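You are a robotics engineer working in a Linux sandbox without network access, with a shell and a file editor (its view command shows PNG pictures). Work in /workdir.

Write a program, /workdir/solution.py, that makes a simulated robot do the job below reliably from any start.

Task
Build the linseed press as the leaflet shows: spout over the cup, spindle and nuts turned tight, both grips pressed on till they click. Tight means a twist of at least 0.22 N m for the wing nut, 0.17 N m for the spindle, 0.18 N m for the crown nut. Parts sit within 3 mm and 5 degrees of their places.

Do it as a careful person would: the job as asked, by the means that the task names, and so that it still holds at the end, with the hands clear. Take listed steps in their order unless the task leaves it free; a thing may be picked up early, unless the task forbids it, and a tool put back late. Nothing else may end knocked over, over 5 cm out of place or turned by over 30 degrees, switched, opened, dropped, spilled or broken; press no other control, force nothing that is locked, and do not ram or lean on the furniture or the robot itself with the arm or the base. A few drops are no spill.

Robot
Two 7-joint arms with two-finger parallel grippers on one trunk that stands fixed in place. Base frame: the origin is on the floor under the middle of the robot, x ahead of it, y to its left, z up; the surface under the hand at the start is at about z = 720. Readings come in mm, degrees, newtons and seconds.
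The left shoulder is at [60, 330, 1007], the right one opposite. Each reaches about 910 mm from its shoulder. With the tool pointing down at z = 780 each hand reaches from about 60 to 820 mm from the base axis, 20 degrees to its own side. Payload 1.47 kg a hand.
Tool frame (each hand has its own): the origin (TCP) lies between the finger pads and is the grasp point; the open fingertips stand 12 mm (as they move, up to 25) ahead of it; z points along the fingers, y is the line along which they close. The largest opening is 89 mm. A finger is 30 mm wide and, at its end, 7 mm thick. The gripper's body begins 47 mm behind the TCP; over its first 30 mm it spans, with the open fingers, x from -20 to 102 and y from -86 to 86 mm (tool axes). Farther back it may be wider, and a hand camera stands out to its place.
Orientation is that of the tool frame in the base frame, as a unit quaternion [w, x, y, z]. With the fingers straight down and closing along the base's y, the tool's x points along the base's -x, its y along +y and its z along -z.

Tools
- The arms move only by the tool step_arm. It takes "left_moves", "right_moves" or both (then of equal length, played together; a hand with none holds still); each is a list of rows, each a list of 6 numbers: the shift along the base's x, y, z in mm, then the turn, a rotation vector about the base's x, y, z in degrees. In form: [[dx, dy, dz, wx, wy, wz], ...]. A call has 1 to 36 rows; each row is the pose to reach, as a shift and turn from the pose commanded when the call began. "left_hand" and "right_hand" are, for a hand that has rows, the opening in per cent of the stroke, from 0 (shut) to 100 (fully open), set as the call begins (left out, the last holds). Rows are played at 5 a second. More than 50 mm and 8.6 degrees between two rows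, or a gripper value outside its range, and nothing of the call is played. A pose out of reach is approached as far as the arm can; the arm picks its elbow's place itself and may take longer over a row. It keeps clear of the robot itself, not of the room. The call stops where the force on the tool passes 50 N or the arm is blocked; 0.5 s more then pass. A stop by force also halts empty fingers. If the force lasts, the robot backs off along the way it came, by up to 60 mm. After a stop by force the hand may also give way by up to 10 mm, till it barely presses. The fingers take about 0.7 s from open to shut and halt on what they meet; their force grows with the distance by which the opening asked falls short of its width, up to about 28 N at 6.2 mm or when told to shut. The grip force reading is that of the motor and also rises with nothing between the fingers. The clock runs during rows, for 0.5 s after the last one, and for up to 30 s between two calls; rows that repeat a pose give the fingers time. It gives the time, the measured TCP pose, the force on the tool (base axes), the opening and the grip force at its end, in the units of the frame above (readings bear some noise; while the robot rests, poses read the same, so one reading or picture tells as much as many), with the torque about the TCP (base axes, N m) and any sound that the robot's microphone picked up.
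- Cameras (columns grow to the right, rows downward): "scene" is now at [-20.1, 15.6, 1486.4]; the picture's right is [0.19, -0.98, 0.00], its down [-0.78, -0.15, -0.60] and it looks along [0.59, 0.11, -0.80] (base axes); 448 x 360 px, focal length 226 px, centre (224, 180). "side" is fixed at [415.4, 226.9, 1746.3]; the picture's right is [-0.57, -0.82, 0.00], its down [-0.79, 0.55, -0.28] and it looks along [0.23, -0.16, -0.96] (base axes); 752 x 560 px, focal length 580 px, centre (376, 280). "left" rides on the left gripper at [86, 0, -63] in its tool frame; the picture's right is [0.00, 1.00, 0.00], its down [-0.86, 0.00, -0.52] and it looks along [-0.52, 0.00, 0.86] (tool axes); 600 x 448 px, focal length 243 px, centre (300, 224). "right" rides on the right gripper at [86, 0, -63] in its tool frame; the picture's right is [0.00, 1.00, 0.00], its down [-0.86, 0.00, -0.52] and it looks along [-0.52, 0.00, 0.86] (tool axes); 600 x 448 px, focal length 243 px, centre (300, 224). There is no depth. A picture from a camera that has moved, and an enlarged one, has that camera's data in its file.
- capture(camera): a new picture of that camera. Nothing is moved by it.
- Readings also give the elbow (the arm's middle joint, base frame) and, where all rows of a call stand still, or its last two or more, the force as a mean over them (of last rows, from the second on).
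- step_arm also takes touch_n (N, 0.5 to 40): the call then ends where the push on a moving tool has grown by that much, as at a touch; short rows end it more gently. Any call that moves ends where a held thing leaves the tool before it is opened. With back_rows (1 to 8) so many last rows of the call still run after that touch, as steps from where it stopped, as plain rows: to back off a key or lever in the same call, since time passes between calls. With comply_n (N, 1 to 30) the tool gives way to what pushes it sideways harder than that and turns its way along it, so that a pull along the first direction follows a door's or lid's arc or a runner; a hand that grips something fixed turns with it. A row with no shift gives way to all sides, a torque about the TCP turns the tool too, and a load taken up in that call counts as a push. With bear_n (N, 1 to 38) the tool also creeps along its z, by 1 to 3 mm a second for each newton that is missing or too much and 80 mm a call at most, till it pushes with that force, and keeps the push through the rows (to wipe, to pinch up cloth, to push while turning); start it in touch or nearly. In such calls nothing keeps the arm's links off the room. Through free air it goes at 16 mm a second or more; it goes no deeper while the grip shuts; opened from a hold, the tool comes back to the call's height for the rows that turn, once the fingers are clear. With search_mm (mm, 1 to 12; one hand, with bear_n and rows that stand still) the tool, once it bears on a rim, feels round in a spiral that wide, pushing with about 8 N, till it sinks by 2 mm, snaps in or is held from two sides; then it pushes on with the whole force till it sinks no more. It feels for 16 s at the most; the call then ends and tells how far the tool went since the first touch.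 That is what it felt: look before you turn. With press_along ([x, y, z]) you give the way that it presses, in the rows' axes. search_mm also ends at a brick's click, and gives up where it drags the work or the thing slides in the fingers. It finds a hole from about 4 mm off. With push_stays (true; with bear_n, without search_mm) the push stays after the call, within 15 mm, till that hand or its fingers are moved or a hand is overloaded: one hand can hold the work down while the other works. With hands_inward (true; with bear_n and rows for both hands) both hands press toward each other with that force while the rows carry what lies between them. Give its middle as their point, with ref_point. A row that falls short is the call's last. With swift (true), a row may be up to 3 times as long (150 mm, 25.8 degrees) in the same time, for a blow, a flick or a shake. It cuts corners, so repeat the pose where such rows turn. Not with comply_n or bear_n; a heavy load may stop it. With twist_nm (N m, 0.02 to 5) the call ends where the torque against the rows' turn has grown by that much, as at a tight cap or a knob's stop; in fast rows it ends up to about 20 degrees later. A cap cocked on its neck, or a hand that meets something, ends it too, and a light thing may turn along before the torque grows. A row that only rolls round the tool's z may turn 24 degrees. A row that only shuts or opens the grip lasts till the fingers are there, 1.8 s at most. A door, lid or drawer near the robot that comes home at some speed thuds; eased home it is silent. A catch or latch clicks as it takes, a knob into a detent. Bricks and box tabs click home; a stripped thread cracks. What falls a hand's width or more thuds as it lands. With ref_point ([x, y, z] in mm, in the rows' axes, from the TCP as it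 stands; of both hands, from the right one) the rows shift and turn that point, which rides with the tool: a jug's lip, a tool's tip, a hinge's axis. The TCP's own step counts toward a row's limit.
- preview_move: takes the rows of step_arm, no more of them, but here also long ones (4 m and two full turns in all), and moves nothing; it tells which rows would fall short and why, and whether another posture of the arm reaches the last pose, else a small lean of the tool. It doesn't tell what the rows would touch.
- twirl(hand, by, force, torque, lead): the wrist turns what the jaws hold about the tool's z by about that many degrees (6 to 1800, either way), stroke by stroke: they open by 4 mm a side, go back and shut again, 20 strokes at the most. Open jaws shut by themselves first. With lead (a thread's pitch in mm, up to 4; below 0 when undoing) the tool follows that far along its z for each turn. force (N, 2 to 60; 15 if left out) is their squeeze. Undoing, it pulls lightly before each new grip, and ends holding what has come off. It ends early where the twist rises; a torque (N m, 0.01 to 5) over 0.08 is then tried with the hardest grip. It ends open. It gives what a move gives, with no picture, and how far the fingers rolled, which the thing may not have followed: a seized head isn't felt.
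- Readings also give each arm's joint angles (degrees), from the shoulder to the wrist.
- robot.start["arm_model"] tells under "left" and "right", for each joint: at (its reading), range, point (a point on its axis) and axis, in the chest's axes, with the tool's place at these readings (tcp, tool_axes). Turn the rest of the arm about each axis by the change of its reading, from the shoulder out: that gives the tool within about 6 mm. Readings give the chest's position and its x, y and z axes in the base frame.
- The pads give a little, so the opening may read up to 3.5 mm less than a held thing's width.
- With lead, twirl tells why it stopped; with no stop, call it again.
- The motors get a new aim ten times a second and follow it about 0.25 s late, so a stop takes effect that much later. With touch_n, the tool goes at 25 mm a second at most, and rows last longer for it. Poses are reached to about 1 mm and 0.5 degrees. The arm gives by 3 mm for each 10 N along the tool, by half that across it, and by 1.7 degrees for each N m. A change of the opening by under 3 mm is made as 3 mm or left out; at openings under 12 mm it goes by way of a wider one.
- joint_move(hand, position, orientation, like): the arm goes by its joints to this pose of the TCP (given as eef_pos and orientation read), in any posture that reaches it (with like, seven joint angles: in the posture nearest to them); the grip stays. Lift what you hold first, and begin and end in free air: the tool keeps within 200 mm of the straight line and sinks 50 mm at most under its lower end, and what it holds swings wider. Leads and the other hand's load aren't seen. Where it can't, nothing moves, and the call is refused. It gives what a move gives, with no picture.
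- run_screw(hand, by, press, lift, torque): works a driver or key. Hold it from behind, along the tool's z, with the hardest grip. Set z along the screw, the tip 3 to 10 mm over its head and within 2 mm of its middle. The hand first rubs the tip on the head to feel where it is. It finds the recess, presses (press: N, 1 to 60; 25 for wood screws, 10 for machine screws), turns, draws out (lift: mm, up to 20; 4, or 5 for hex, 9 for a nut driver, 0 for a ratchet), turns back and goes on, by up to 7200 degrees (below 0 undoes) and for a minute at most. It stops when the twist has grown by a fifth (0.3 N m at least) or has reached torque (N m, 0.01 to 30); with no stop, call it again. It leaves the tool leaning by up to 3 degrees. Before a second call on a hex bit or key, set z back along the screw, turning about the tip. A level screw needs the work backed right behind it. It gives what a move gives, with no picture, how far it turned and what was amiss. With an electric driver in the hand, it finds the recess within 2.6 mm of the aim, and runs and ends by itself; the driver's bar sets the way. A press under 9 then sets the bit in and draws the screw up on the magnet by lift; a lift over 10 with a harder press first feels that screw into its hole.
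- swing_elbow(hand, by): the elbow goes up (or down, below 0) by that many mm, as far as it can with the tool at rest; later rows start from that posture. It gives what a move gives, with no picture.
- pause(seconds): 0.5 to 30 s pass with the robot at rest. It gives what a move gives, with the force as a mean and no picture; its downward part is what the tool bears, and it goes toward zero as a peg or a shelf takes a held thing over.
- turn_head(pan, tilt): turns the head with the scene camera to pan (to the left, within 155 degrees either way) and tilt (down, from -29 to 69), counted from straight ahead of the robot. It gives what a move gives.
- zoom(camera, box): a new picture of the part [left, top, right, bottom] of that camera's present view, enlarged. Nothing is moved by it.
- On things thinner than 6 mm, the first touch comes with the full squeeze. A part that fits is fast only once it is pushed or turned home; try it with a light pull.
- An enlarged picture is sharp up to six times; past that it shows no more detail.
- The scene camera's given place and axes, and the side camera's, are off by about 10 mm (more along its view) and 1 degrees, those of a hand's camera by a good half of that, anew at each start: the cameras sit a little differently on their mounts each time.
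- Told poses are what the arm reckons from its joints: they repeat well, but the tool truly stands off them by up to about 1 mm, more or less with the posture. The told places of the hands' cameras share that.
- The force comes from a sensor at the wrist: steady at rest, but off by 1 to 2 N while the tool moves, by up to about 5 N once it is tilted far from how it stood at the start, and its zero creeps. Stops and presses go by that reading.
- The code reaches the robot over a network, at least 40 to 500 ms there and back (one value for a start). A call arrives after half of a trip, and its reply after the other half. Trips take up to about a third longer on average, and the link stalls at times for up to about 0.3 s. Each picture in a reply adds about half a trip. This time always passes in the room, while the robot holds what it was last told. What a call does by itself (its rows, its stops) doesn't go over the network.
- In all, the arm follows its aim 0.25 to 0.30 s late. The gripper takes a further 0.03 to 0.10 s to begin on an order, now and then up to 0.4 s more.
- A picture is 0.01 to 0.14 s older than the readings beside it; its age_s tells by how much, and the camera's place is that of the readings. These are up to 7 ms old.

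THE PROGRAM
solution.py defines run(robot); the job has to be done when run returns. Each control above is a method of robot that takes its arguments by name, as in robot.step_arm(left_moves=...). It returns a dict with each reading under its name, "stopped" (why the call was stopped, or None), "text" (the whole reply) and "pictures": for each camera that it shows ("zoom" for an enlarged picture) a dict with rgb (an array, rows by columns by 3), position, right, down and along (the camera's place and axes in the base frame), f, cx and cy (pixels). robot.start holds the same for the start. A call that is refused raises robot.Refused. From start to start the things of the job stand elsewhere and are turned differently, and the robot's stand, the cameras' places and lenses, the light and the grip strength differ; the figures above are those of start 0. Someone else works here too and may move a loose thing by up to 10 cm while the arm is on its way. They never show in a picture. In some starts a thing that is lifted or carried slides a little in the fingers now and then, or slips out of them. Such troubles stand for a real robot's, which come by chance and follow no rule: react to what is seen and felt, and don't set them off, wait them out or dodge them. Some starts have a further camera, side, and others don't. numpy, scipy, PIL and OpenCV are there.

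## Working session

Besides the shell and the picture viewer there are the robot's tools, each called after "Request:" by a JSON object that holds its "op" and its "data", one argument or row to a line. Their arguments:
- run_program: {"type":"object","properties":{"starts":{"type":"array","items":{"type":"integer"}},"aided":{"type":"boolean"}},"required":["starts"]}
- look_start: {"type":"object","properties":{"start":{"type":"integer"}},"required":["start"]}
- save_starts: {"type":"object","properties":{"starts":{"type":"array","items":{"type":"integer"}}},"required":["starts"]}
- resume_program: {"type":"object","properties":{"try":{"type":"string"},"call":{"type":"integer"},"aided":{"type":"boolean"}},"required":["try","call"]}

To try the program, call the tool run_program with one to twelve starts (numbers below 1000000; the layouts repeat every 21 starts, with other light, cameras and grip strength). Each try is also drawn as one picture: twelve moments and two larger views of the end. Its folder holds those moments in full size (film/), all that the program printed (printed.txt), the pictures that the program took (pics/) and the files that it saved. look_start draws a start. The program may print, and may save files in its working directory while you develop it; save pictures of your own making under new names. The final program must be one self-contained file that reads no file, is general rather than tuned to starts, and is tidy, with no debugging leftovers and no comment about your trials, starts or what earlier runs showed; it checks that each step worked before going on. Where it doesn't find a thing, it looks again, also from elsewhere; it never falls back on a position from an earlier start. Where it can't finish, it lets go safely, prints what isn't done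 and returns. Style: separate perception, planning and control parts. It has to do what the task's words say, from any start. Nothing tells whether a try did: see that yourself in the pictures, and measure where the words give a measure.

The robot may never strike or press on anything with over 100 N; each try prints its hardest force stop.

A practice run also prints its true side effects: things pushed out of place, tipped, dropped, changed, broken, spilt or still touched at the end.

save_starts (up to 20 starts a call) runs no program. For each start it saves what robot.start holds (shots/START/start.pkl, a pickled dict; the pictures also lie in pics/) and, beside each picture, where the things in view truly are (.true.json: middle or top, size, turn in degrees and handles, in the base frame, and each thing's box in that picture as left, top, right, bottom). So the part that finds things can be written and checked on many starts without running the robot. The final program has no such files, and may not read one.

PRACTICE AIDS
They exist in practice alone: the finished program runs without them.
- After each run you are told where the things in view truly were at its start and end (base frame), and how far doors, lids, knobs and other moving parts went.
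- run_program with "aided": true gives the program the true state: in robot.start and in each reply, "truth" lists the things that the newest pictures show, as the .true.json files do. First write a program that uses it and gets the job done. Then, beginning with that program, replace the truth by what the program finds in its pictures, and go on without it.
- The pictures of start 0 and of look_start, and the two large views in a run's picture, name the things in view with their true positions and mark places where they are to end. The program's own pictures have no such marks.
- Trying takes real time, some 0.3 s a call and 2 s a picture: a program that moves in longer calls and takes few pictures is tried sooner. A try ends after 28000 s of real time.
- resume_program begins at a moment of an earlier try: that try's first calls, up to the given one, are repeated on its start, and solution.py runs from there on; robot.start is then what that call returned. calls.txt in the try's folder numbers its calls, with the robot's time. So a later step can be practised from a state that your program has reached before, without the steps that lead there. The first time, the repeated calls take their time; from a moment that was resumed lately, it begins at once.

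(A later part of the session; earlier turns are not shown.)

```bash
cd /workdir && cat src/e_eyes.py src/f_planning.py src/g_grasps.py
```

```text
# =============================================================================
# Perception: the hand cameras, and the map of what stands on the table
# =============================================================================

MAP_LOW, MAP_HIGH = np.array([120.0, -840.0]), np.array([1200.0, 840.0])
FINE, COARSE = 1.5, 6.0  # mm, the cells of the height maps
TALLEST = 330.0  # mm over the table, taken for what no picture shows the top of


class Eye:
    """The camera on one hand."""

    def __init__(self, robot, arm):
        self.robot, self.arm = robot, arm
        self.mount = CAMERA_MOUNT
        self.lens = View(robot.start["pictures"][arm.side], CAMERA_MOUNT)

    def enlarged(self, box):
        return self.robot.zoom(camera=self.arm.side, box=[int(v) for v in box])["pictures"]["zoom"]

    def box_round(self, points):
        """The box in the whole picture that shows these points of the tool frame best."""
        pixels = np.clip(self.lens.project(points, self.mount), 0, self.lens.size)
        size = self.lens.size * np.clip((np.ptp(pixels, axis=0) / self.lens.size).max(), 1 / 6, 1)
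        low = np.clip((pixels.min(0) + pixels.max(0) - size) / 2, 0, self.lens.size - size)
        return [*low, *(low + size)]

    def view(self, picture, blockers):
        tool = self.arm.pose
        return View(picture, tool @ self.mount, [(finger_shape(self.arm.width), tool), *blockers])

    def whole(self, blockers=()):
        return self.view(self.robot.capture(camera=self.arm.side)["pictures"][self.arm.side], blockers)

    def wide(self, blockers=()):
        """A sharp view of the part of the picture that lies ahead of the fingers."""
        tiles = [[self.enlarged((u, v, u + 200, v + 149)) for u in (100, 300)] for v in (10, 159)]
        return self.view(stitched(tiles), blockers)

    def close_up(self, points, margin, blockers=()):
        """An enlarged view of some points and of all within the margin round them."""
        local = apply(inverse(self.arm.pose), points)
        around = np.vstack([local + margin * way for axis in self.mount[:3, :2].T for way in (axis, -axis)])
        return self.view(self.enlarged(self.box_round(around)), blockers)

    def calibrate(self):
        """Finds how the camera sits on the hand from pictures of the fingers. Tells how well they fit."""
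        slack = (4, 4, 4, 1, 1, 1)
        self.mount = CAMERA_MOUNT
        self.arm.open_to(11)
        shots = [(View(self.enlarged((170, 215, 430, 409)), CAMERA_MOUNT), finger_shape(self.arm.width))]
        depths = [frame(depth * CAMERA_MOUNT[:3, 2]) for depth in range(-9, 10, 3)]
        rough = locate([shots[0][0]], shots[0][1], depths, 18, slack, CAMERA_MOUNT, keep=4).pose
        self.mount = inverse(rough) @ CAMERA_MOUNT
        for width, sides in ((11, (0,)), (49, (-1, 1)), (STROKE, (-1, 1))):
            self.arm.open_to(width)
            for side in sides:
                ends = itertools.product((-22, 22), side * width / 2 + np.array([-22, 22]), fingertip(width) + np.array([-34, 8]))
                shots.append((View(self.enlarged(self.box_round(list(ends))), CAMERA_MOUNT), finger_shape(self.arm.width)))

        def hand(values):
            return moved(turned_about(rough, np.zeros(3), values[3:]), values[:3])

        values, score, _ = adjust(lambda values: [(view, CAMERA_MOUNT, shape, hand(values)) for view, shape in shots],
                                  slack, (10, 7, 5, 3, 2, 1.5, 1))
        self.mount = inverse(hand(values)) @ CAMERA_MOUNT
        return score


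def unknown_heights(views, things):
    """A coarse height map of whatever hides the table in all views and is none of the things."""
    free = []
    for view in views:
        labels = colours(view)
        count, patches, facts, _ = cv2.connectedComponentsWithStats((labels == COLOURS.index("table")).astype(np.uint8))
        seen = (patches > 0) & (facts[patches, cv2.CC_STAT_AREA] > 0.004 * labels.size)
        for thing in things:
            seen |= silhouette(view, thing.kind.shape, thing.pose, 4)
        free.append(seen.astype(np.uint8))

    def carved(height):
        return np.any([from_above(view, seen, TABLE + height, MAP_LOW + COARSE / 2, MAP_HIGH + COARSE / 2, COARSE) == 1
                       for view, seen in zip(views, free)], axis=0)

    ground = carved(0)
    beyond_front_edge = np.maximum.accumulate(ground, axis=0) | (np.arange(len(ground)) * COARSE + MAP_LOW[0] > 330)[:, None]
    solid = cv2.morphologyEx((~ground & beyond_front_edge).astype(np.uint8), cv2.MORPH_OPEN, np.ones((2, 2))) > 0
    heights = np.full(solid.shape, TABLE, np.float32)
    for height in np.arange(10, TALLEST + 1, 10):
        heights[solid] = TABLE + height
        solid &= ~carved(height)
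    return heights


class Terrain:
    """How high things stand over each spot of the table."""

    def __init__(self, unknown, clouds):
        ratio = round(COARSE / FINE)
        self.fine = np.repeat(np.repeat(unknown, ratio, 0), ratio, 1)
        for points in clouds:
            np.maximum.at(self.fine, self.cells(points, FINE), points[:, 2].astype(np.float32))
        self.coarse = self.fine.reshape(len(unknown), ratio, -1, ratio).max(axis=(1, 3))
        self.padded = {}

    @staticmethod
    def cells(points, cell):
        last = np.round((MAP_HIGH - MAP_LOW) / cell).astype(int) - 1
        return tuple(np.clip(((points[..., k] - MAP_LOW[k]) / cell).astype(int), 0, last[k]) for k in (0, 1))

    def room(self, points, margin):
        """How far each point could sink before a ball of that radius round it meets something."""
        cell, heights = (FINE, self.fine) if margin < 9 else (COARSE, self.coarse)
        if margin not in self.padded:
            discs = [(2 * round(margin * across / cell) + 1, margin * up) for across, up in ((1, 0.5), (0.8, 0.85), (0.45, 1))]
            self.padded[margin] = np.max([cv2.dilate(heights, cv2.getStructuringElement(cv2.MORPH_ELLIPSE, (size, size))) + up
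                                          for size, up in discs], axis=0)
        return points[..., 2] - self.padded[margin][self.cells(points, cell)]

    def clear(self, poses, points, margin):
        """For each pose, whether all these points of its frame keep the margin."""
        poses = np.asarray(poses, np.float32)
        answers = [self.room(points @ some[:, :3, :3].transpose(0, 2, 1) + some[:, None, :3, 3], margin).min(1) > 0
                   for some in np.split(poses, range(400, len(poses), 400))]
        return np.concatenate(answers)


# =============================================================================
# Planning: postures of the arms and free ways for them
# =============================================================================

DOWN = turn(y=180)
FINGER_MARGINS = (0.9, 4.0)  # mm: the least that will do, and what is comfortable
BODY_MARGINS = (4.0, 8.0)
TRAVEL_MARGIN = 22.0
LINK_RADIUS = 56.0


class Chain:
    """The joints of one arm."""

    FREE = [0, 1, 3, 4, 5]  # the upper arm's roll stays at zero, which keeps the elbow up
    ROLL_LIMIT = 166.0
    STRAIGHT = 28.0  # the elbow's angle when the arm is all but stretched

    def __init__(self, start, side):
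        model = start["arm_model"][side]
        chest = frame(start["chest position"], np.array(start["chest axes"]).T)
        self.zero, self.limits = np.array(model["at"]), np.array(model["range"])
        self.points = apply(chest, model["point"])
        self.axes = unit(np.array(model["axis"]) @ chest[:3, :3].T)
        self.tool = chest @ frame(model["tcp"], np.array(model["tool_axes"]).T)
        self.shoulder = self.points[0]
        self.longest = norm(self.points[3] - self.points[1]) + norm(self.points[5] - self.points[3])
        self.twists = np.zeros((7, 4, 4))
        for twist, point, axis in zip(self.twists, self.points, self.axes):
            twist[:3, :3] = np.cross(np.eye(3), axis)
            twist[:3, 3] = np.cross(point, axis)

    def forward(self, angles):
        """The tool poses for rows of joint angles, and a point and the axis of each joint."""
        turns = np.radians(angles - self.zero)[..., None, None]
        steps = np.eye(4) + np.sin(turns) * self.twists + (1 - np.cos(turns)) * (self.twists @ self.twists)
        for k in range(1, 7):
            steps[:, k] = steps[:, k - 1] @ steps[:, k]
        points, axes = (np.einsum("njab,jb->nja", steps[..., :3, :3], v) for v in (self.points, self.axes))
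        return steps[:, 6] @ self.tool, points + steps[..., :3, 3], axes

    def solve(self, poses):
        """Joint angles for each pose, and a cost that is infinite where it is out of reach."""
        poses = np.asarray(poses)
        aims, which = np.unique(np.round(np.column_stack([poses[:, :3, 3], 200 * poses[:, :3, 2]])), axis=0, return_inverse=True)
        outward = aims[:, :3] - self.shoulder
        angles = np.tile([0.0, 0, 0, 90, 0, 80, 0], (len(aims), 1))
        angles[:, 0] = np.degrees(np.arctan2(outward[:, 1], outward[:, 0])) * self.axes[0, 2]
        error, busy = np.zeros((len(aims), 6)), np.arange(len(aims))
        for _ in range(30):
            tools, points, axes = self.forward(angles[busy])
            error[busy] = aims[busy] - np.column_stack([tools[:, :3, 3], 200 * tools[:, :3, 2]])
            slope = np.concatenate([np.cross(axes, tools[:, None, :3, 3] - points),
                                    np.cross(axes, 200 * tools[:, None, :3, 2])], axis=2)[:, self.FREE]
            step = np.degrees(np.linalg.solve(slope @ slope.transpose(0, 2, 1) + 30 * np.eye(5), slope @ error[busy, :, None]))[..., 0]
            largest = np.abs(step).max(1)
            angles[np.ix_(busy, self.FREE)] += step / np.maximum(largest / 18, 1)[:, None]
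            angles[:, 3] = np.maximum(angles[:, 3], self.STRAIGHT)
            busy = busy[largest > 0.1]
            if not len(busy):
                break
        tools, points, axes = (values[which] for values in self.forward(angles))
        angles, missed = angles[which], np.linalg.norm(error, axis=1)[which]
        sine = np.einsum("na,na->n", np.cross(tools[:, :3, 0], poses[:, :3, 0]), axes[:, 6])
        angles[:, 6] = np.degrees(np.arctan2(sine, np.einsum("na,na->n", tools[:, :3, 0], poses[:, :3, 0])))
        spare = self.longest - np.linalg.norm(points[:, 5] - self.shoulder, axis=1)
        cost = (0.012 * np.abs(angles[:, 6]) + 0.02 * np.abs(angles[:, 4])
                + 0.15 * np.maximum(25 - spare, 0) + 0.15 * np.maximum(15 - np.abs(angles[:, 5]), 0))
        within = np.all((angles > self.limits[:, 0] + 6) & (angles < self.limits[:, 1] - 6), axis=1)
        across = -poses[:, 1, 3] * np.sign(self.shoulder[1])
        good = within & (missed < 2) & (spare > 6) & (np.abs(angles[:, 6]) < self.ROLL_LIMIT) & (across < 260)
        return angles, np.where(good, cost, np.inf)

    def links_clear(self, angles, terrain, margin=0.0):
        """For each posture, whether the forearm and the wrist stay off everything."""
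        points = self.forward(angles)[1]
        spine = np.concatenate([np.linspace(points[:, 3], points[:, 5], 8, axis=1), points[:, 6:]], axis=1)
        return terrain.room(spine, LINK_RADIUS + margin).min(1) > 0


def cloud(solids, spacing):
    return thinned(np.vstack([solid.surface(spacing / 2) for solid in solids]), spacing).astype(np.float32)


HAND_BODY = cloud([
    Prism([(-24, -47), (-37, -95), (-37, -160), (37, -160), (37, -95), (24, -47)], -50, 50, turn(x=90)),
    block((-58, -35), (-20, 20), (-120, -80)),
    Prism([(75, -58), (103, -58), (103, -90), (35, -130), (35, -110), (75, -85)], -13, 13, turn(x=90)),
    Lathe([(0, -260), (40, -260), (40, -160), (0, -160)]),
], 8)
FINGER_CLOUD = cloud([solid.placed(turn(x=90)) for solid in FINGER.solids[:3]], 3)


@functools.cache
def hand_clouds(*openings):
    """Points on the fingers at these openings, and on all the rest of the hand, in the tool frame."""
    fingers, knuckles = [], []
    for opening in openings:
        inner, tip = opening / 2, fingertip(opening)
        outer = min(inner + 52, 87)
        fingers.append(FINGER_CLOUD + np.float32([0, inner, tip]))
        knuckles.append(cloud([
            block((-14, 14), (inner + 3, inner + 20), (tip - 62, tip - 38)),
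            Prism([(inner + 7, tip - 40), (inner + 33, tip - 54), (outer, tip - 60 - 0.15 * opening), (outer, tip - 92),
                   (45, -115), (inner, tip - 60)], -8, 8, turn(z=90) @ turn(x=90))], 7))
    fingers, knuckles = (np.vstack([*half, *[points * np.float32([1, -1, 1]) for points in half]]) for half in (fingers, knuckles))
    return fingers, np.vstack([thinned(knuckles, 7), HAND_BODY])


def hand_clear(poses, openings, terrain, level=0):
    """For each tool pose, whether the hand is off everything, barely (level 0) or comfortably (level 1)."""
    fingers, body = hand_clouds(*(round(opening) for opening in openings))
    clear = terrain.clear(poses, body, BODY_MARGINS[level])
    clear[clear] = terrain.clear(poses[clear], fingers, FINGER_MARGINS[level])
    return clear


def find_route(chain, start, goal, terrain, opening, load):
    """Two poses, over the start and over the goal, between which the joints can swing freely.

    load holds points on what the hand carries, in the tool frame. Gives the poses and their joint angles, or None.
    """
    points = thinned(np.vstack([*hand_clouds(round(opening)), load]), 12).astype(np.float32)

    def roomy(poses, angles):
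        return terrain.clear(poses, points, TRAVEL_MARGIN) & chain.links_clear(angles, terrain, TRAVEL_MARGIN / 2)

    def over(end, level):
        inward = -heading(bearing(end[:3, 3] - chain.shoulder))
        poses = np.array([moved(end, max(level - end[2, 3], 0) * Z + back * inward) for back in (0, 25, 50, 80, 120, 170, 230)])
        angles, costs = chain.solve(poses)
        if abs(chain.solve([end])[0][0, 6]) > chain.ROLL_LIMIT and end is start:
            costs[0] = 0
        for k in np.flatnonzero(np.isfinite(costs) & roomy(poses, angles)):
            way = np.array([between(end, poses[k], share) for share in np.linspace(0.1, 1, 10)])
            if k == 0 or terrain.clear(way, points, BODY_MARGINS[0]).all():
                return poses[k], angles[k]
        return None

    for level in np.arange(min(start[2, 3], goal[2, 3]), TABLE + 460, 30):
        ends = over(start, level), over(goal, level)
        if all(ends):
            angles = np.linspace(ends[0][1], ends[1][1], int(np.abs(ends[1][1] - ends[0][1]).max() / 1.5) + 10)
            if roomy(chain.forward(angles)[0], angles).all():
                return ends
    return None


# =============================================================================
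# Planning: grasps that suit a part both where it lies and where it is to go
# =============================================================================

TILTS = (0, 10, 20, 30, 45, 60, 75, 90, 105, 120, 135, 150, 165, 180)  # of the fingers against the part's axis
PICK_GAPS = (8.0, 3.5)  # mm between each finger and the part on the way in
RELEASE_GAPS = (6.0, 3.0)
LEAN_COST = 0.07  # per degree that the tool leans


class Grasp:
    """A tool pose in a part's frame."""

    def __init__(self, pose, width, cost):
        self.pose, self.width, self.cost = pose, width, cost

    def opening(self, gap):
        return min(self.width + 2 * gap, STROKE)


def fits_in_hand(points, width):
    """Whether a part with these points in the tool frame touches the pads only."""
    x, y, z = np.abs(points[:, 0]), np.abs(points[:, 1]), points[:, 2]
    on_fingers = (x < 18) & (z < fingertip(width) + 1) & (y > width / 2 + 0.3)
    on_palm = (x < 105) & (y < 55) & (z < -42)
    return not np.any(on_fingers | on_palm)


@functools.cache
def grasps(kind, hold, tilt):
    """The ways to close the pads on a hold with the fingers tilted that far from pointing down its axis."""
    flip = turn(y=180 * (tilt > 90))
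    tilt = min(tilt, 180 - tilt)
    tip, (bottom, top) = fingertip(hold.width), sorted(flip[2, 2] * np.array(hold.span))
    line = np.column_stack([np.zeros((40, 2)), np.linspace(bottom, top, 40)])
    points = thinned(kind.shape.surface, 2.5)
    found = []
    for signed in {tilt, -tilt}:
        axes = turn(y=signed) @ DOWN
        ends = apply(axes, [(x, 0, z) for x in (-11.6, 11.6) for z in (tip - 4.2, tip - 36)])
        ahead = -np.sign(signed) or 1
        for lowest, beyond in itertools.product(np.arange(bottom - 7, top - 2.9, 2), (9, 12, 15.8, 22) if tilt else (15.8,)):
            pose = moved(axes, (ahead * (beyond - 4.2 - (ahead * ends[:, 0]).max()), 0, lowest + 4.2 - ends[:, 2].min()))
            x, _, z = apply(inverse(pose), line).T
            on_pad = (np.abs(x) < PAD_HALF - 1.5) & (z < tip - PAD_SETBACK) & (z > tip - PAD_LENGTH)
            length = on_pad.mean() * (top - bottom)
            if length < min(3.5, 0.5 * (top - bottom)):
                continue
            depth = tip - z[on_pad].min()
            cost = (hold.cost + 4 * (1 - min(length / min(top - bottom, 18), 1)) + 0.08 * abs(x[on_pad].mean())
                    + 0.5 * max(min(12, top - bottom + 3) - depth, 0) + 0.02 * depth)
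            for angle in hold.turns if kind.period else (0,):
                grasp = Grasp(shift(hold.x) @ turn(z=angle) @ flip @ pose, hold.width, cost)
                if fits_in_hand(apply(inverse(grasp.pose), points), hold.width):
                    found.append(grasp)
    return found


def alike(kind, pose):
    """All poses in which the part is the same as in this one."""
    return [pose @ turn(z=angle) for angle in range(0, 360, kind.period or 15)]


class Site:
    """One end of a transfer: the poses that the part may have there, and the rise from which the hand comes down.

    steepest limits the lean of the tool; short is how far over its pose the part may be let go.
    """

    def __init__(self, poses, rise, gaps, costs=0.0, steepest=76.0, short=0.0):
        self.poses, self.rise, self.gaps, self.steepest, self.short = np.array(poses), rise, gaps, steepest, short
        self.costs = np.broadcast_to(costs, len(self.poses))

    def rate(self, chain, candidates, terrain, budgets):
        """For each grasp: its least cost here, the part's pose for that, and how far the fingers may open."""
        tools = self.poses[None] @ np.array([grasp.pose for grasp in candidates])[:, None]
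        tools[..., 2, 3] += self.short
        leans = np.degrees(np.arccos(np.clip(-tools[..., 2, 2], -1, 1)))
        costs = self.costs + LEAN_COST * leans
        costs[(leans > self.steepest) | (np.abs(tools[..., 2, 1]) > 0.15) | (costs > budgets[:, None])] = np.inf
        width, narrow, wide = candidates[0].width, candidates[0].opening(self.gaps[-1]), candidates[0].opening(self.gaps[0])

        def add(rating):
            left = costs < budgets[:, None]
            costs[~left] = np.inf
            if left.any():
                costs[left] += rating(tools[left])

        def reach(poses):
            angles, strain = chain.solve(poses)
            return np.where(chain.links_clear(angles, terrain), strain / 2, np.inf)

        def crowding(poses):
            rating = np.where(hand_clear(poses, (width, narrow), terrain), 2.5, np.inf)
            rating[rating == 2.5] -= 1.5 * hand_clear(poses[rating == 2.5], (width, narrow), terrain, 1)
            rating[rating == 1.0] -= hand_clear(poses[rating == 1.0], (width, wide), terrain, 1)
            return rating

        finger = FINGER_CLOUD[::9] + np.float32([0, width / 2, fingertip(width)])
        add(lambda poses: np.where(terrain.clear(poses, finger, FINGER_MARGINS[0]), 0, np.inf))
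        add(reach)
        add(lambda poses: reach(shift(z=self.rise) @ poses))
        add(crowding)
        rows, best = np.arange(len(candidates)), costs.argmin(1)
        roomy = np.isfinite(costs[rows, best])
        roomy[roomy] = hand_clear(tools[rows, best][roomy], (width, wide), terrain)
        return costs[rows, best], self.poses[best], np.where(roomy, wide, narrow)


Transfer = collections.namedtuple("Transfer", "cost side grasp source pick_opening target release_opening")


def plan_transfer(kind, source, target, terrain, chains, budget=60.0, hand_costs=None):
    """The cheapest way for one hand to take the part from one site to the other, or None."""
    best = None
    leans = [np.unique(np.round([lean(pose) for pose in site.poses[::5]])) for site in (source, target)]

    def least_cost(tilt):
        off = [np.abs(tilt - angles).min() for angles in leans]
        return LEAN_COST * sum(off) if off[0] <= source.steepest and off[1] <= target.steepest else np.inf

    for tilt, hold, side in itertools.product(sorted(TILTS, key=least_cost), kind.holds, chains):
        if least_cost(tilt) + hold.cost >= budget:
            continue
        candidates = grasps(kind, hold, tilt)
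        costs = np.array([grasp.cost for grasp in candidates]) + (hand_costs or {}).get(side, 0)
        ends = []
        for site in (source, target):
            keep = np.flatnonzero(costs < budget)
            candidates, costs, ends = [candidates[k] for k in keep], costs[keep], [values[keep] for values in ends]
            if candidates:
                more, *end = site.rate(chains[side], candidates, terrain, budget - costs)
                costs, ends = costs + more, ends + end
        if candidates and costs.min() < budget:
            k = costs.argmin()
            budget = costs[k]
            best = Transfer(budget, side, candidates[k], *(values[k] for values in ends))
    return best


def staging_site(thing, terrain):
    """Bare spots in easy reach of both hands, and poses there that bring the part nearer to standing upright."""
    kind = thing.kind
    bare = cv2.distanceTransform((terrain.coarse < TABLE + 1).astype(np.uint8), cv2.DIST_L2, 5) * COARSE
    spots = np.mgrid[300:640:15, -300:301:15].reshape(2, -1).T.astype(float)
    room = bare[terrain.cells(spots, COARSE)] - kind.shape.radius
    costs = (0.08 * np.maximum(70 - room, 0) + 0.012 * np.linalg.norm((spots - (480, 0)) * (1, 0.7), axis=1)
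             + 0.004 * np.linalg.norm(spots - thing.middle[:2], axis=1) + np.where(room < 12, np.inf, 0))
    rests = [(rest, 0.15 * abs(rest)) for rest in kind.staged if abs(rest) < lean(thing.pose) + 20 or len(kind.staged) == 1]
    poses, pose_costs = [], []
    for _ in range(4):
        best = costs.argmin()
        for rest, extra in rests:
            for angle in range(0, kind.period or 360, 30) if kind.period or rest else (0,):
                variants = alike(kind, kind.resting(*spots[best], angle, rest))
                poses += variants
                pose_costs += [costs[best] + extra] * len(variants)
        costs[np.linalg.norm(spots - spots[best], axis=1) < 90] = np.inf
    return Site(poses, 30, RELEASE_GAPS, np.array(pose_costs))
```

```bash
cd /workdir && cat src/h_arms.py src/i_scene.py src/j_steps.py src/k_hands.py src/l_job.py
```

```text
# =============================================================================
# Control: the arms
# =============================================================================

class Trouble(Exception):
    """A step did not go as planned; the job looks again and tries anew."""


class Slipped(Trouble):
    """The part has left the fingers."""


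class Link:
    """The robot, with the newest readings that it sent."""

    def __init__(self, robot):
        self.robot, self.readings = robot, robot.start

    def call(self, control, **arguments):
        try:
            self.readings = getattr(self.robot, control)(**arguments)
        except self.robot.Refused as refusal:
            raise Trouble(f"{control} was refused: {refusal}") from refusal
        return self.readings


class Arm:
    """One arm with its hand and camera."""

    def __init__(self, link, side):
        self.link, self.side = link, side
        self.chain = Chain(link.robot.start, side)
        self.eye = Eye(link.robot, self)
        self.aim = self.pose

    def reading(self, name):
        return np.array(self.link.readings[f"{self.side}_{name}"], float)

    @property
    def pose(self):
        return frame(self.reading("eef_pos"), Rotation.from_quat(np.roll(self.reading("orientation"), -1)).as_matrix())

    @property
    def width(self):
        return float(self.reading("gripper_width"))

    @property
    def force(self):
        return self.reading("contact_force")

    def act(self, control, aim=None, **arguments):
        """Makes a call that moves this arm towards aim. Tells why it was stopped, or None."""
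        stopped = self.link.call(control, **arguments)["stopped"]
        self.aim = self.pose if stopped or aim is None else aim
        return stopped

    def play(self, rows, opening=None, **options):
        """Plays rows of shifts and turns."""
        rows = np.round(rows, 3)
        options[f"{self.side}_moves"] = rows.tolist()
        if opening is not None:
            options[f"{self.side}_hand"] = float(np.clip(100 * opening / STROKE, 0, 100))
        aim = frame(self.aim[:3, 3] + rows[-1, :3], rotation(rows[-1, 3:]) @ self.aim[:3, :3])
        return self.act("step_arm", None if "bear_n" in options else aim, **options)

    def move(self, goal, stride=35.0, settle=0, **options):
        """Goes straight to a pose, by at most stride in each row, and rests there for `settle` rows."""
        while True:
            way = np.append(goal[:3, 3] - self.aim[:3, 3], rotation_vector(goal @ inverse(self.aim)))
            count = int(max(norm(way[:3]) / stride, norm(way[3:]) / 7.5)) + 1
            shares = np.minimum(np.arange(1, count + settle + 1) / count, 1)
            stopped = self.play(np.outer(shares, way)[:36], **options)
            if stopped or count <= 36:
                return stopped

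    def rise(self, height, stride=25.0, **options):
        return self.move(moved(self.aim, height * Z), stride, **options)

    def open_to(self, opening):
        return self.play(np.zeros((1, 6)), opening)

    def swing(self, goal, angles, splits=2):
        """Goes by the joints, in two halves where the whole way is refused."""
        quaternion = np.roll(Rotation.from_matrix(goal[:3, :3]).as_quat(), 1)
        try:
            return self.act("joint_move", goal, hand=self.side, position=goal[:3, 3].tolist(),
                            orientation=quaternion.tolist(), like=angles.tolist())
        except Trouble:
            if not splits:
                raise
        half = (self.reading("joint angles") + angles) / 2
        return (self.swing(self.chain.forward(half[None])[0][0], half, splits - 1)
                or self.swing(goal, angles, splits - 1))

    def swing_to(self, goal):
        return self.swing(goal, self.chain.solve([goal])[0][0])


# =============================================================================
# Perception: what is known of the table, kept up to date
# =============================================================================

BENCH_LOW, BENCH_HIGH = np.array([200.0, -620.0]), np.array([1020.0, 620.0])


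class Scene:
    """The base with the parts built onto it, the things that lie about, and the unknown rest."""

    def __init__(self):
        self.base = None
        self.built = []
        self.loose = []
        self.unknown = np.full(np.round((MAP_HIGH - MAP_LOW) / COARSE).astype(int), TABLE, np.float32)

    @property
    def things(self):
        return [self.base] * bool(self.base) + self.built + self.loose

    def terrain(self, without=None):
        return Terrain(self.unknown, [thing.points for thing in self.things if thing is not without])

    def blockers(self, *without):
        return [(thing.kind.shape, thing.pose) for thing in self.things if thing not in without]

    def missing(self):
        """How many things of each kind are not accounted for."""
        counts = {kind: kind.count - sum(thing.kind is kind for thing in self.things) for kind in KINDS}
        return {kind: count for kind, count in counts.items() if count > 0}

    def move_base(self, pose):
        change = pose @ inverse(self.base.pose)
        for thing in (self.base, *self.built):
            thing.pose = change @ thing.pose

    def take_stock(self, views, tumbled=False):
        """Adds the missing things that these views show."""
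        wanted = self.missing()
        candidates = []
        for view in views:
            view.blockers += self.blockers()
            candidates += sight(view, colours(view), list(wanted), BENCH_LOW, BENCH_HIGH, tumbled)
        for thing in choose(candidates, wanted, self.things):
            if thing.kind is BASE:
                self.base = thing
            else:
                self.loose.append(thing)
            if thing.kind is RACK:
                self.loose += [Thing(PILLAR, thing.pose @ shift(x, 0, RACK_TOP)) for x in (-RACK_PEG_X, RACK_PEG_X)]

    def confirm(self, views):
        """Forgets the loose things that the views should show where they were, and do not."""
        for thing in list(self.loose):
            scores = []
            for view in views:
                if view.shows(apply(thing.pose, thing.kind.shape.corners)).all():
                    piece = view.around(thing.points[::20], 25)
                    piece.blockers = view.blockers[:1] + self.blockers(thing)
                    scores.append(refine([piece], thing.kind.shape, thing.pose, (2, 2, 1, 0, 0, 0)).score)
            if scores and max(scores) < 0.42:
                self.loose.remove(thing)

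    def look_at(self, eye, thing):
        """A close look for a loose thing about where it was. Tells whether it is there."""
        kind, blockers = thing.kind, self.blockers(thing)
        view = eye.close_up(thing.points[::20], 16, blockers)
        poses = [turned_about(thing.pose, thing.middle, angle * Z) for angle in ((0, -10, 10) if turns_matter(kind, thing.pose) else (0,))]
        fit = locate([view], kind.shape, poses, 12, on_table_slack(kind, thing.pose))
        if kind is SPINDLE or kind is GRIP or kind is PILLAR:
            fit = refine([view], kind.shape, fit.pose, (2, 2, 1.5, 4, 4, 0), fit.pose)
        rest = TABLE - apply(fit.pose, kind.shape.surface)[:, 2].min()
        if abs(rest) < 4:
            fit.pose = moved(fit.pose, rest * Z)
        there = fit.score * colour_share(view, kind, fit.pose) ** 0.5 > 0.45
        if there:
            thing.pose, thing.score = fit.pose, fit.score
        return there

    def look_at_press(self, eye, blockers):
        """Follows the base, should it have shifted. Tells whether it was seen."""
        view = eye.close_up(self.base.points[::200], 15, self.blockers(self.base) + blockers)
        fit = refine([view], BASE.shape, self.base.pose, (3, 3, 1, 0, 0, 1.5))
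        if fit.score < 0.5:
            poses = [self.base.pose @ turn(z=angle) for angle in range(-12, 13, 3)]
            fit = locate([view], BASE.shape, poses, 30, (4, 4, 1, 0, 0, 3))
        if fit.score > 0.42:
            self.move_base(fit.pose)
        return fit.score > 0.42


def turns_matter(kind, pose):
    return bool(kind.period) or 10 < lean(pose) < 170


def colour_share(view, kind, pose):
    """Whether enough of what a part would cover has its colour, from 0 to 1."""
    if kind.colour == "steel":
        return 1.0
    points = apply(pose, kind.shape.surface[::25])
    points = points[view.shows(points) & ~view.hidden(points)]
    if not len(points):
        return 0.0
    red, green, blue = view.sample(view.project(points), view.rgb)[:, :3].astype(float).T + 4
    own = green > 0.98 * blue if kind.colour == "green" else red > 0.98 * blue
    return min(1.0, 2 * own.mean())


def sight_in_hand(view, kind, tool, in_hand):
    """Fits a held part, which can have slid and turned between the pads. The pose is in the base frame."""
    slack = (2, 0.3, 2, 0.4, 3, 2 * bool(kind.period))
    fit = refine([view], kind.shape, tool @ in_hand, slack, tool)
    if fit.score < 0.62:
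        guesses = [tool @ shift(z=depth) @ turn(y=angle) @ in_hand for angle in (0, -6, 6, -13, 13, -22, 22) for depth in (0, 6)]
        fits = [refine([view], kind.shape, rough.pose, (5, 0.3, 5, 0.4, 6, slack[5]), tool)
                for rough in sweep(view, kind.shape, guesses, 12, view.camera[:3, :2].T, keep=5)]
        fit = max([fit] + [other for other in fits if other.score > fit.score + 0.05], key=lambda other: other.score)
    return fit


# =============================================================================
# Planning: the leaflet
# =============================================================================

ROD = Shape(Lathe([(0, 120), (3.9, 120, 0), (3.9, 180), (3, ROD_TOP), (0, ROD_TOP)]))
RODS = Shape(*[solid for x in (-ROD_X, ROD_X) for solid in ROD.placed(shift(x))])


class Step:
    """One part to fit.

    guide is the shape that leads it in; that stands at place in the frame of the part of step `on`,
    or of the base. seat is the part's pose in the guide's frame; the two first meet `entry` over it.
    """

    def __init__(self, kind, guide, seat, entry, on=None, place=np.eye(4), short=0.0, steepest=61.0):
        self.kind, self.guide, self.seat, self.entry, self.on, self.place = kind, guide, seat, entry, on, place
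        self.short, self.steepest = short, steepest

    def carrier(self, scene):
        return scene.base if self.on is None else scene.built[self.on]

    def guide_pose(self, scene):
        return self.carrier(scene).pose @ self.place

    def site(self, scene):
        return Site(alike(self.kind, self.guide_pose(scene) @ self.seat), self.entry + HOVER - self.short, RELEASE_GAPS,
                    steepest=self.steepest, short=self.short)


HOVER = 20.0  # mm between a part and its guide while the hand looks at both
ROD_PLACES = [shift(x) for x in (-ROD_X, ROD_X)]
STEPS = [
    Step(CUP, BASE.shape, shift(0, SEAT_Y, 13.7), 5),
    Step(PAN, BASE.shape, shift(z=51.7), 6, short=2),
    Step(PLATE, PAN.shape, shift(z=3), 14, on=1, short=3),
    Step(RING, PLATE.shape, shift(), 14, on=2, short=4.5),
    Step(PUCK, RING.shape, shift(z=12), 10, on=3),
    Step(RING, RING.shape, shift(z=17.9), 18, on=3),
    Step(RING, RING.shape, shift(z=17.9), 4, on=5),
    Step(PISTON, RING.shape, shift(z=0.2), 22, on=6),
    *[Step(PILLAR, ROD, shift(z=13.7), ROD_TOP - 13.7, place=place) for place in ROD_PLACES],
    Step(CROSSHEAD, RODS, shift(z=138.7), ROD_TOP - 138.7),
    *[Step(WASHER, ROD, shift(z=156.3), ROD_TOP - 156.3, place=place) for place in ROD_PLACES],
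]


# =============================================================================
# Control: taking, carrying and setting down
# =============================================================================

def station(x, y, z=TABLE + 450):
    """The tool pose from which the camera at that point looks down on the table, clear of the fingers."""
    axes = turn(z=180) @ DOWN @ turn(y=18)
    return frame(np.array([x, y, z]) - apply(axes, CAMERA_MOUNT[:3, 3]), axes)


class Load:
    """A part between the fingers of an arm."""

    def __init__(self, arm, thing, grasp, in_hand):
        self.arm, self.thing, self.grasp, self.in_hand = arm, thing, grasp, in_hand

    @property
    def pose(self):
        return self.arm.pose @ self.in_hand

    @property
    def blocker(self):
        return self.thing.kind.shape, self.pose

    def tool_for(self, pose):
        """The tool pose that gives the part this pose, with as little turning as its symmetry allows."""
        now = self.arm.aim @ self.in_hand
        if self.thing.kind.period:
            pose = min(alike(self.thing.kind, pose), key=lambda other: distance(other, now)[1])
        else:
            pose = frame(pose[:3, 3], rotation(swing(now[:3, 2], pose[:3, 2])) @ now[:3, :3])
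        return pose @ inverse(self.in_hand)


class Hands:
    """Both arms at work on the scene."""

    def __init__(self, robot):
        link = Link(robot)
        self.arms = {side: Arm(link, side) for side in ("left", "right")}
        self.chains = {side: arm.chain for side, arm in self.arms.items()}
        self.scene = Scene()
        self.load = None

    def watch(self, stopped):
        """Raises where a move that should have been free was stopped, or has lost its load."""
        if self.load and self.load.arm.width < self.load.grasp.width - 6:
            self.load = None
            raise Slipped("the part slipped out of the fingers")
        if stopped:
            raise Trouble(stopped)

    def travel(self, arm, goal):
        load = apply(self.load.in_hand, self.load.thing.kind.shape.surface[::5]) if self.load else np.zeros((0, 3))
        ends = find_route(arm.chain, arm.aim, goal, self.scene.terrain(), arm.width, load)
        if not ends:
            raise Trouble("no free way")
        (first, _), (last, angles) = ends
        if distance(arm.aim, first)[0] > 3:
            self.watch(arm.move(first))
        self.watch(arm.swing(last, angles))
        self.watch(arm.move(goal, 25, settle=2))

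    def park(self, arm):
        rest = station(400, 480 * np.sign(arm.chain.shoulder[1]))
        if distance(arm.aim, rest)[0] > 30:
            self.travel(arm, rest)

    def use(self, side):
        """The arm of that side, with the other one out of its way."""
        for arm in self.arms.values():
            if arm.side != side:
                self.park(arm)
        return self.arms[side]

    def survey(self, first=False):
        """Looks the whole table over, and brings the scene up to date."""
        sharp, whole = [], []
        for arm in self.arms.values():
            if first:
                arm.rise(max(TABLE + 360 - arm.pose[2, 3], 0))
            else:
                self.park(arm)
                arm.open_to(STROKE)
        for x in (750, 440):
            for arm in self.arms.values():
                self.watch(arm.swing_to(station(x, 240 * np.sign(arm.chain.shoulder[1]))))
                if first and x == 750:
                    arm.eye.calibrate()
                sharp.append(arm.eye.wide())
                whole.append(arm.eye.whole())
        self.scene.confirm(sharp)
        self.scene.take_stock(sharp, tumbled=not first)
        self.scene.unknown = unknown_heights(whole, self.scene.things)

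    def pick_site(self, thing):
        return Site(alike(thing.kind, thing.pose), 75 if thing.kind is PILLAR else 55, PICK_GAPS)

    def plan(self, thing, target, budget=60.0):
        return plan_transfer(thing.kind, self.pick_site(thing), target, self.scene.terrain(without=thing), self.chains, budget)

    def take(self, thing, plan):
        """Looks at the thing from over it, grips it as planned and lifts it."""
        arm, grasp, rise = self.use(plan.side), plan.grasp, self.pick_site(thing).rise
        if arm.width < STROKE - 3:
            arm.open_to(STROKE)
        self.travel(arm, shift(z=rise) @ plan.source @ grasp.pose)
        before = thing.pose
        if not self.scene.look_at(arm.eye, thing):
            self.scene.loose.remove(thing)
            raise Trouble(f"the {thing.kind.name} is not where it was")
        length, angle = distance(before, thing.pose)
        if length > 8 or angle > 10:
            raise Trouble(f"the {thing.kind.name} has moved")
        source = thing.pose @ inverse(before) @ plan.source
        goal = source @ grasp.pose
        self.watch(arm.move(shift(z=rise - 15) @ goal, opening=plan.pick_opening))
        if arm.move(goal, 5, settle=1, touch_n=5) and arm.pose[2, 3] > goal[2, 3] + 1.5:
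            raise Trouble(f"the fingers met something beside the {thing.kind.name}")
        arm.open_to(0)
        if not -4.5 < arm.width - grasp.width < 2:
            arm.open_to(plan.pick_opening)
            raise Trouble(f"the {thing.kind.name} is not properly between the fingers")
        self.scene.loose.remove(thing)
        in_hand = inverse(arm.pose) @ source
        self.load = Load(arm, thing, grasp, moved(in_hand, (inverse(grasp.pose) - in_hand)[1, 3] * Y))
        self.watch(arm.rise(rise, 10))

    def look_in_hand(self):
        load, arm = self.load, self.load.arm
        view = arm.eye.close_up(apply(load.pose, load.thing.kind.shape.surface[::20]), 8, self.scene.blockers())
        fit = sight_in_hand(view, load.thing.kind, arm.pose, load.in_hand)
        if fit.score > 0.4:
            load.in_hand = inverse(arm.pose) @ fit.pose

    def line_up(self, step):
        """Looks at the held part and its guide. Gives the pose that the part is to have."""
        load, scene, eye = self.load, self.scene, self.load.arm.eye
        self.look_in_hand()
        if not scene.look_at_press(eye, [load.blocker]):
            raise Trouble("the base is not where it was")
        carrier, guide = step.carrier(scene), step.guide_pose(scene)
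        if step.guide is not BASE.shape:
            view = eye.close_up(apply(guide, step.guide.surface[::20]), 5, scene.blockers(carrier) + [load.blocker])
            fit = refine([view], step.guide, guide, (1, 1, 0.3, 0, 0, 0.6 * (step.guide is RODS)))
            if fit.score > 0.4:
                guide = fit.pose
        return guide @ step.seat

    def lower(self, seat, entry, short=0.0):
        """Lowers the held part into its seat, feeling for the way in. Tells how far over the seat it ends."""
        arm = self.load.arm
        goal = self.load.tool_for(seat)
        floor = short or -2.5

        def height():
            return arm.pose[2, 3] - goal[2, 3]

        def sink_to(level, stride):
            stopped = arm.move(shift(z=level) @ goal, stride, touch_n=4)
            self.watch(None)
            return stopped

        self.watch(arm.move(shift(z=entry + 5) @ goal, 5, settle=2))
        stopped = sink_to(max(entry - 8, floor), 1.5)
        if not stopped and entry - 8 > floor + 12:
            stopped = sink_to(floor + 8, 5)
        if not stopped and entry - 8 > floor:
            stopped = sink_to(floor, 1.5)
        if stopped and height() > short + 2:
            arm.play(np.zeros((2, 6)), bear_n=8, search_mm=3, press_along=[0, 0, -1])
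        return height()

    def let_go(self, opening, rise):
        load, self.load = self.load, None
        load.thing.pose = load.pose
        load.arm.open_to(opening)
        self.watch(load.arm.rise(rise, 15, settle=1))
        return load.thing

    def set_down(self, pose, opening):
        """Sets the held part on the table."""
        load = self.load
        self.travel(load.arm, shift(z=25) @ pose @ inverse(load.in_hand))
        self.look_in_hand()
        goal = load.tool_for(pose)
        self.watch(load.arm.move(shift(z=12) @ goal, 10))
        load.arm.move(shift(z=-1.5) @ goal, 2, touch_n=4)
        self.watch(None)
        thing = self.let_go(opening, 45)
        thing.pose = pose
        self.scene.loose.append(thing)


# =============================================================================
# Control: the job
# =============================================================================

DIRECT_BUDGET = 20.0  # a transfer that costs more is better made in two


class Job:
    def __init__(self, robot):
        self.hands = Hands(robot)
        self.scene = self.hands.scene

    def fetch(self, step):
        """Gets a part for this step into a hand, with a grasp that suits its seat."""
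        hands, scene = self.hands, self.scene
        for _ in range(4):
            things = [thing for thing in scene.loose if thing.kind is step.kind]
            if not things:
                hands.survey()
                continue
            plan, thing, budget = None, None, DIRECT_BUDGET
            for other in things:
                option = hands.plan(other, step.site(scene), budget)
                if option:
                    plan, thing, budget = option, other, option.cost
            if plan:
                hands.take(thing, plan)
                return plan
            for thing in things:
                plan = hands.plan(thing, staging_site(thing, scene.terrain(without=thing)))
                if plan:
                    hands.take(thing, plan)
                    hands.set_down(plan.target, plan.release_opening)
                    break
            else:
                raise Trouble(f"no grasp for the {step.kind.name}")
        raise Trouble(f"the {step.kind.name} could not be fetched")

    def attempt(self, step):
        hands, scene = self.hands, self.scene
        plan = self.fetch(step)
        arm = hands.load.arm
        hands.travel(arm, shift(z=step.entry + HOVER) @ plan.target @ inverse(hands.load.in_hand))
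        seat = hands.line_up(step)
        hands.lower(seat, step.entry, step.short)
        thing = hands.let_go(plan.release_opening, 30)
        thing.pose = frame(seat[:3, 3], seat if step.kind.period else scene.base.pose)
        scene.built.append(thing)
        view = arm.eye.close_up(thing.points[::20], 8, scene.blockers(thing))
        refine([view], step.kind.shape, thing.pose, (2, 2, 2, 3, 3, 3 * bool(step.kind.period)))

    def do(self, step):
        for _ in range(4):
            try:
                return self.attempt(step)
            except Trouble:
                if self.hands.load:
                    raise
        raise Trouble("gave up")
```

```bash
cd /workdir && ls dev runs pics shots | head -120; ls runs/014_start5 | head -40; cat runs/014_start5/printed.txt | head; ./lg 014_start5 290 330
```

```text
dev:
c4.py
cb.pkl
cfg.json
dv.py
e4.py
e5.py
f1.py
f3.py
fing.pkl
fing2.pkl
g0.py
hooks.py
lv.py
mont.py
pm.py
run.py
sv.py
xl.py

pics:

runs:
002_start1
003_start0
004_start0
005_start0
006_start0
007_start0
008_start0
009_start0
010_start0
011_start0
011_start1
011_start11
011_start12
011_start2
011_start3
011_start4
011_start5
011_start6
011_start7
012_start0
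012_start1
012_start2
012_start3
012_start4
012_start5
012_start6
012_start7
012_start8
012_start9
013_start0
014_start1
014_start2
014_start4
014_start5

shots:
0
1
10
11
12
13
14
15
16
17
18
19
2
3
4
5
6
7
8
9
calls.txt
ck_103.pkl
ck_125.pkl
ck_147.pkl
ck_172.pkl
ck_192.pkl
ck_213.pkl
ck_237.pkl
ck_259.pkl
ck_280.pkl
ck_302.pkl
ck_325.pkl
ck_46.pkl
ck_64.pkl
ck_83.pkl
dbg
film
film.png
log.txt
pics
printed.txt
solution.py
built 13 calls 325 cpu 33
[290] 532.2 s l 1x[0. 0. 0.] {'left_hand': 0.0} -> [447.0 -99.1 745.6] F [-0.2 0.0 0.2] w 24.1 
[291] 534.2 s l 6x[0. 0. 55.] -> [447.5 -99.3 800.7] F [0.0 0.1 -0.7] w 24.1 
[292] 535.9 J l {'position': [549.8 131.0 948.7]} -> [550.0 131.0 949.0] F [-0.1 -0.1 -0.4] w 24.1 [22 12 0 105 0 63 5] 
[293] 537.8 s l 5x[46.32 -18.82 0.] -> [596.6 111.8 948.2] F [-0.4 0.1 -0.3] w 24.1 
[294] FIT look_in_hand sight_in_hand washer 0.85 n=511 at [596.3 111.85 923.35] d [-0.44 0.14 0.75] w [0.06 -0.05 0.]
[295] FIT look_at_press refine base 0.88 n=389 at [593.63 42.32 720.61] d [-0.85 -1.87 -0.53] w [0. 0. 0.16]
[296] FIT line_up refine guide 0.82 n=175 at [596.06 110.22 721.62] d [0.81 -0.09 1.01] w [0. 0. 0.]
[297] 541.3 s l 6x[0.23 -2. -15.27 -0.06 0.05 0.] -> [596.8 110.6 933.3] F [-0.1 -0.2 -0.2] w 24.1 
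[298] 543.8 s l 9x[-0. -0. -13.] {'touch_n': 4} -> [596.3 110.5 926.0] F [-0.6 0.3 0.4] w 24.1 [22 23 0 94 0 63 6] STOP in row 8 (left hand): touch; the commanded pose now lies on the row's line as far along as the tool got 
[299] 548.3 s l 2x[0. 0. 0.] {'bear_n': 8 'search_mm': 3 'press_along': [0 0 -1]} -> [596.0 110.7 903.1] F [-0.6 0.2 0.7] w 24.1 [22 24 0 96 0 60 6] STOP in row 2 (left hand): it sank and bears again or is held from two sides; the left tool went since the firs
[300] 549.6 s l 1x[0. 0. 0.] {'left_hand': 40.5} -> [596.0 110.7 903.1] F [0.3 0.1 0.0] w 36.0 
[301] 551.2 s l 4x[0. 0. 30.] -> [595.9 111.2 932.8] F [0.0 0.1 -0.1] w 36.0 
[302] FIT attempt refine washer 0.91 n=340 at [595.85 111.11 879.04] d [-0.23 0.89 1.12] w [0.05 -0.39 -0.]
[302] =========== STEP 12 washer cpu 32
[302] PLAN washer 0.1s ('right' 8.9 'lean' 0 0 'tcp' array([0.  0.  25.47]) 'from' array([651.41 -106.96 720.5]) 'to' array([592.  -25.66 876.91]) 40.0 36.0)
[303] 553.2 s l 2x[-46.28 18.93 0.] -> [549.4 130.2 932.3] F [0.1 -0.3 -0.1] w 36.0 
[304] 555.5 J l {'position': [337.7 480.0 1083.5]} -> [336.8 480.0 1084.1] F [0.1 0.1 -0.1] w 36.0 [-36 -45 0 140 11 71 -38] 
[305] 556.9 s l 3x[0. 0. 0.] -> [337.6 480.1 1083.8] F [0.0 0.2 0.0] w 36.0 
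[306] 558.4 s r 1x[0. 0. 0.] {'right_hand': 100.0} -> [337.8 -480.2 1083.7] F [0.3 0.0 -0.2] w 88.8 
[307] 561.8 J r {'position': [651.4 -107.0 861.0]} -> [651.8 -108.4 860.8] F [0.5 -0.2 0.1] w 88.8 [20 37 1 82 0 60 6] 
[308] 564.4 s r 5x[0. 0. -60.] -> [651.2 -107.0 800.9] F [0.3 -0.1 -0.2] w 88.8 
[309] FIT look_at locate washer 0.86 n=331 at [648.4 -107.42 720.98] d [-3. -0.46 0.48] w [0. 0. 0.]
[310] 566.5 s r 1x[-3. -0.46 -15.5] {'right_hand': 45.0} -> [649.0 -107.3 785.6] F [0.4 0.1 -0.2] w 40.4 
[311] 569.1 s r 9x[-0. 0. -40.] {'touch_n': 5} -> [648.2 -107.1 745.3] F [0.4 0.1 0.1] w 40.4 
[312] 570.5 s r 1x[0. 0. 0.] {'right_hand': 0.0} -> [648.3 -107.1 745.5] F [0.4 0.2 0.2] w 22.4 
[313] 572.5 s r 6x[0. 0. 55.] -> [648.3 -107.0 800.6] F [0.7 0.4 -0.3] w 22.4 
[314] 574.4 s r 5x[0. 0. 150.] -> [648.1 -107.2 949.6] F [0.2 -0.1 -0.7] w 22.4 
[315] 575.6 J r {'position': [592.0 -25.7 950.5]} -> [592.5 -26.6 950.0] F [0.7 -0.8 0.1] w 22.4 [29 29 1 80 0 71 2] 
[316] 577.0 s r 3x[0. 0. -2.36] -> [592.1 -25.5 948.4] F [0.6 0.0 -0.2] w 22.4 
[317] FIT look_in_hand sight_in_hand washer 0.87 n=447 at [591.94 -25.57 923.94] d [-0.16 -0.07 1.04] w [0.22 -0.49 0.]
[318] FIT look_at_press refine base 0.80 n=360 at [594.69 42.7 721.3] d [1.07 0.32 0.69] w [0. 0. 0.12]
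[319] FIT line_up refine guide 0.83 n=183 at [593.42 -25.14 722.38] d [0.21 0.15 1.07] w [0. 0. 0.]
[320] 580.4 s r 5x[1.76 0.68 -14.27 -0.22 0.48 -0.] -> [593.8 -25.2 933.7] F [0.4 -0.1 -0.2] w 22.4 
[321] 582.8 s r 9x[-0. 0. -13.] {'touch_n': 4} -> [593.8 -25.0 925.7] F [0.1 -0.4 0.0] w 22.4 [29 31 1 82 0 68 2] STOP in row 8 (right hand): touch; the commanded pose now lies on the row's line as far along as the tool got 
[322] 590.2 s r 2x[0. 0. 0.] {'bear_n': 8 'search_mm': 3 'press_along': [0 0 -1]} -> [592.3 -25.9 903.4] F [0.5 -0.2 1.1] w 22.0 [29 30 1 86 -1 63 2] STOP in row 2 (right hand): it sank and bears again or is held from two sides; the right tool went since the f
[323] 591.5 s r 1x[0. 0. 0.] {'right_hand': 40.5} -> [592.2 -25.9 903.3] F [0.7 0.0 0.2] w 35.6 
[324] 593.1 s r 4x[0. 0. 30.] -> [591.6 -26.2 933.1] F [0.2 0.0 0.0] w 35.6 
[325] FIT attempt refine washer 0.42 n=362 at [592.63 -25.41 879.9] d [-0.41 -0.12 1.2] w [-2.89 7.32 0.]
```

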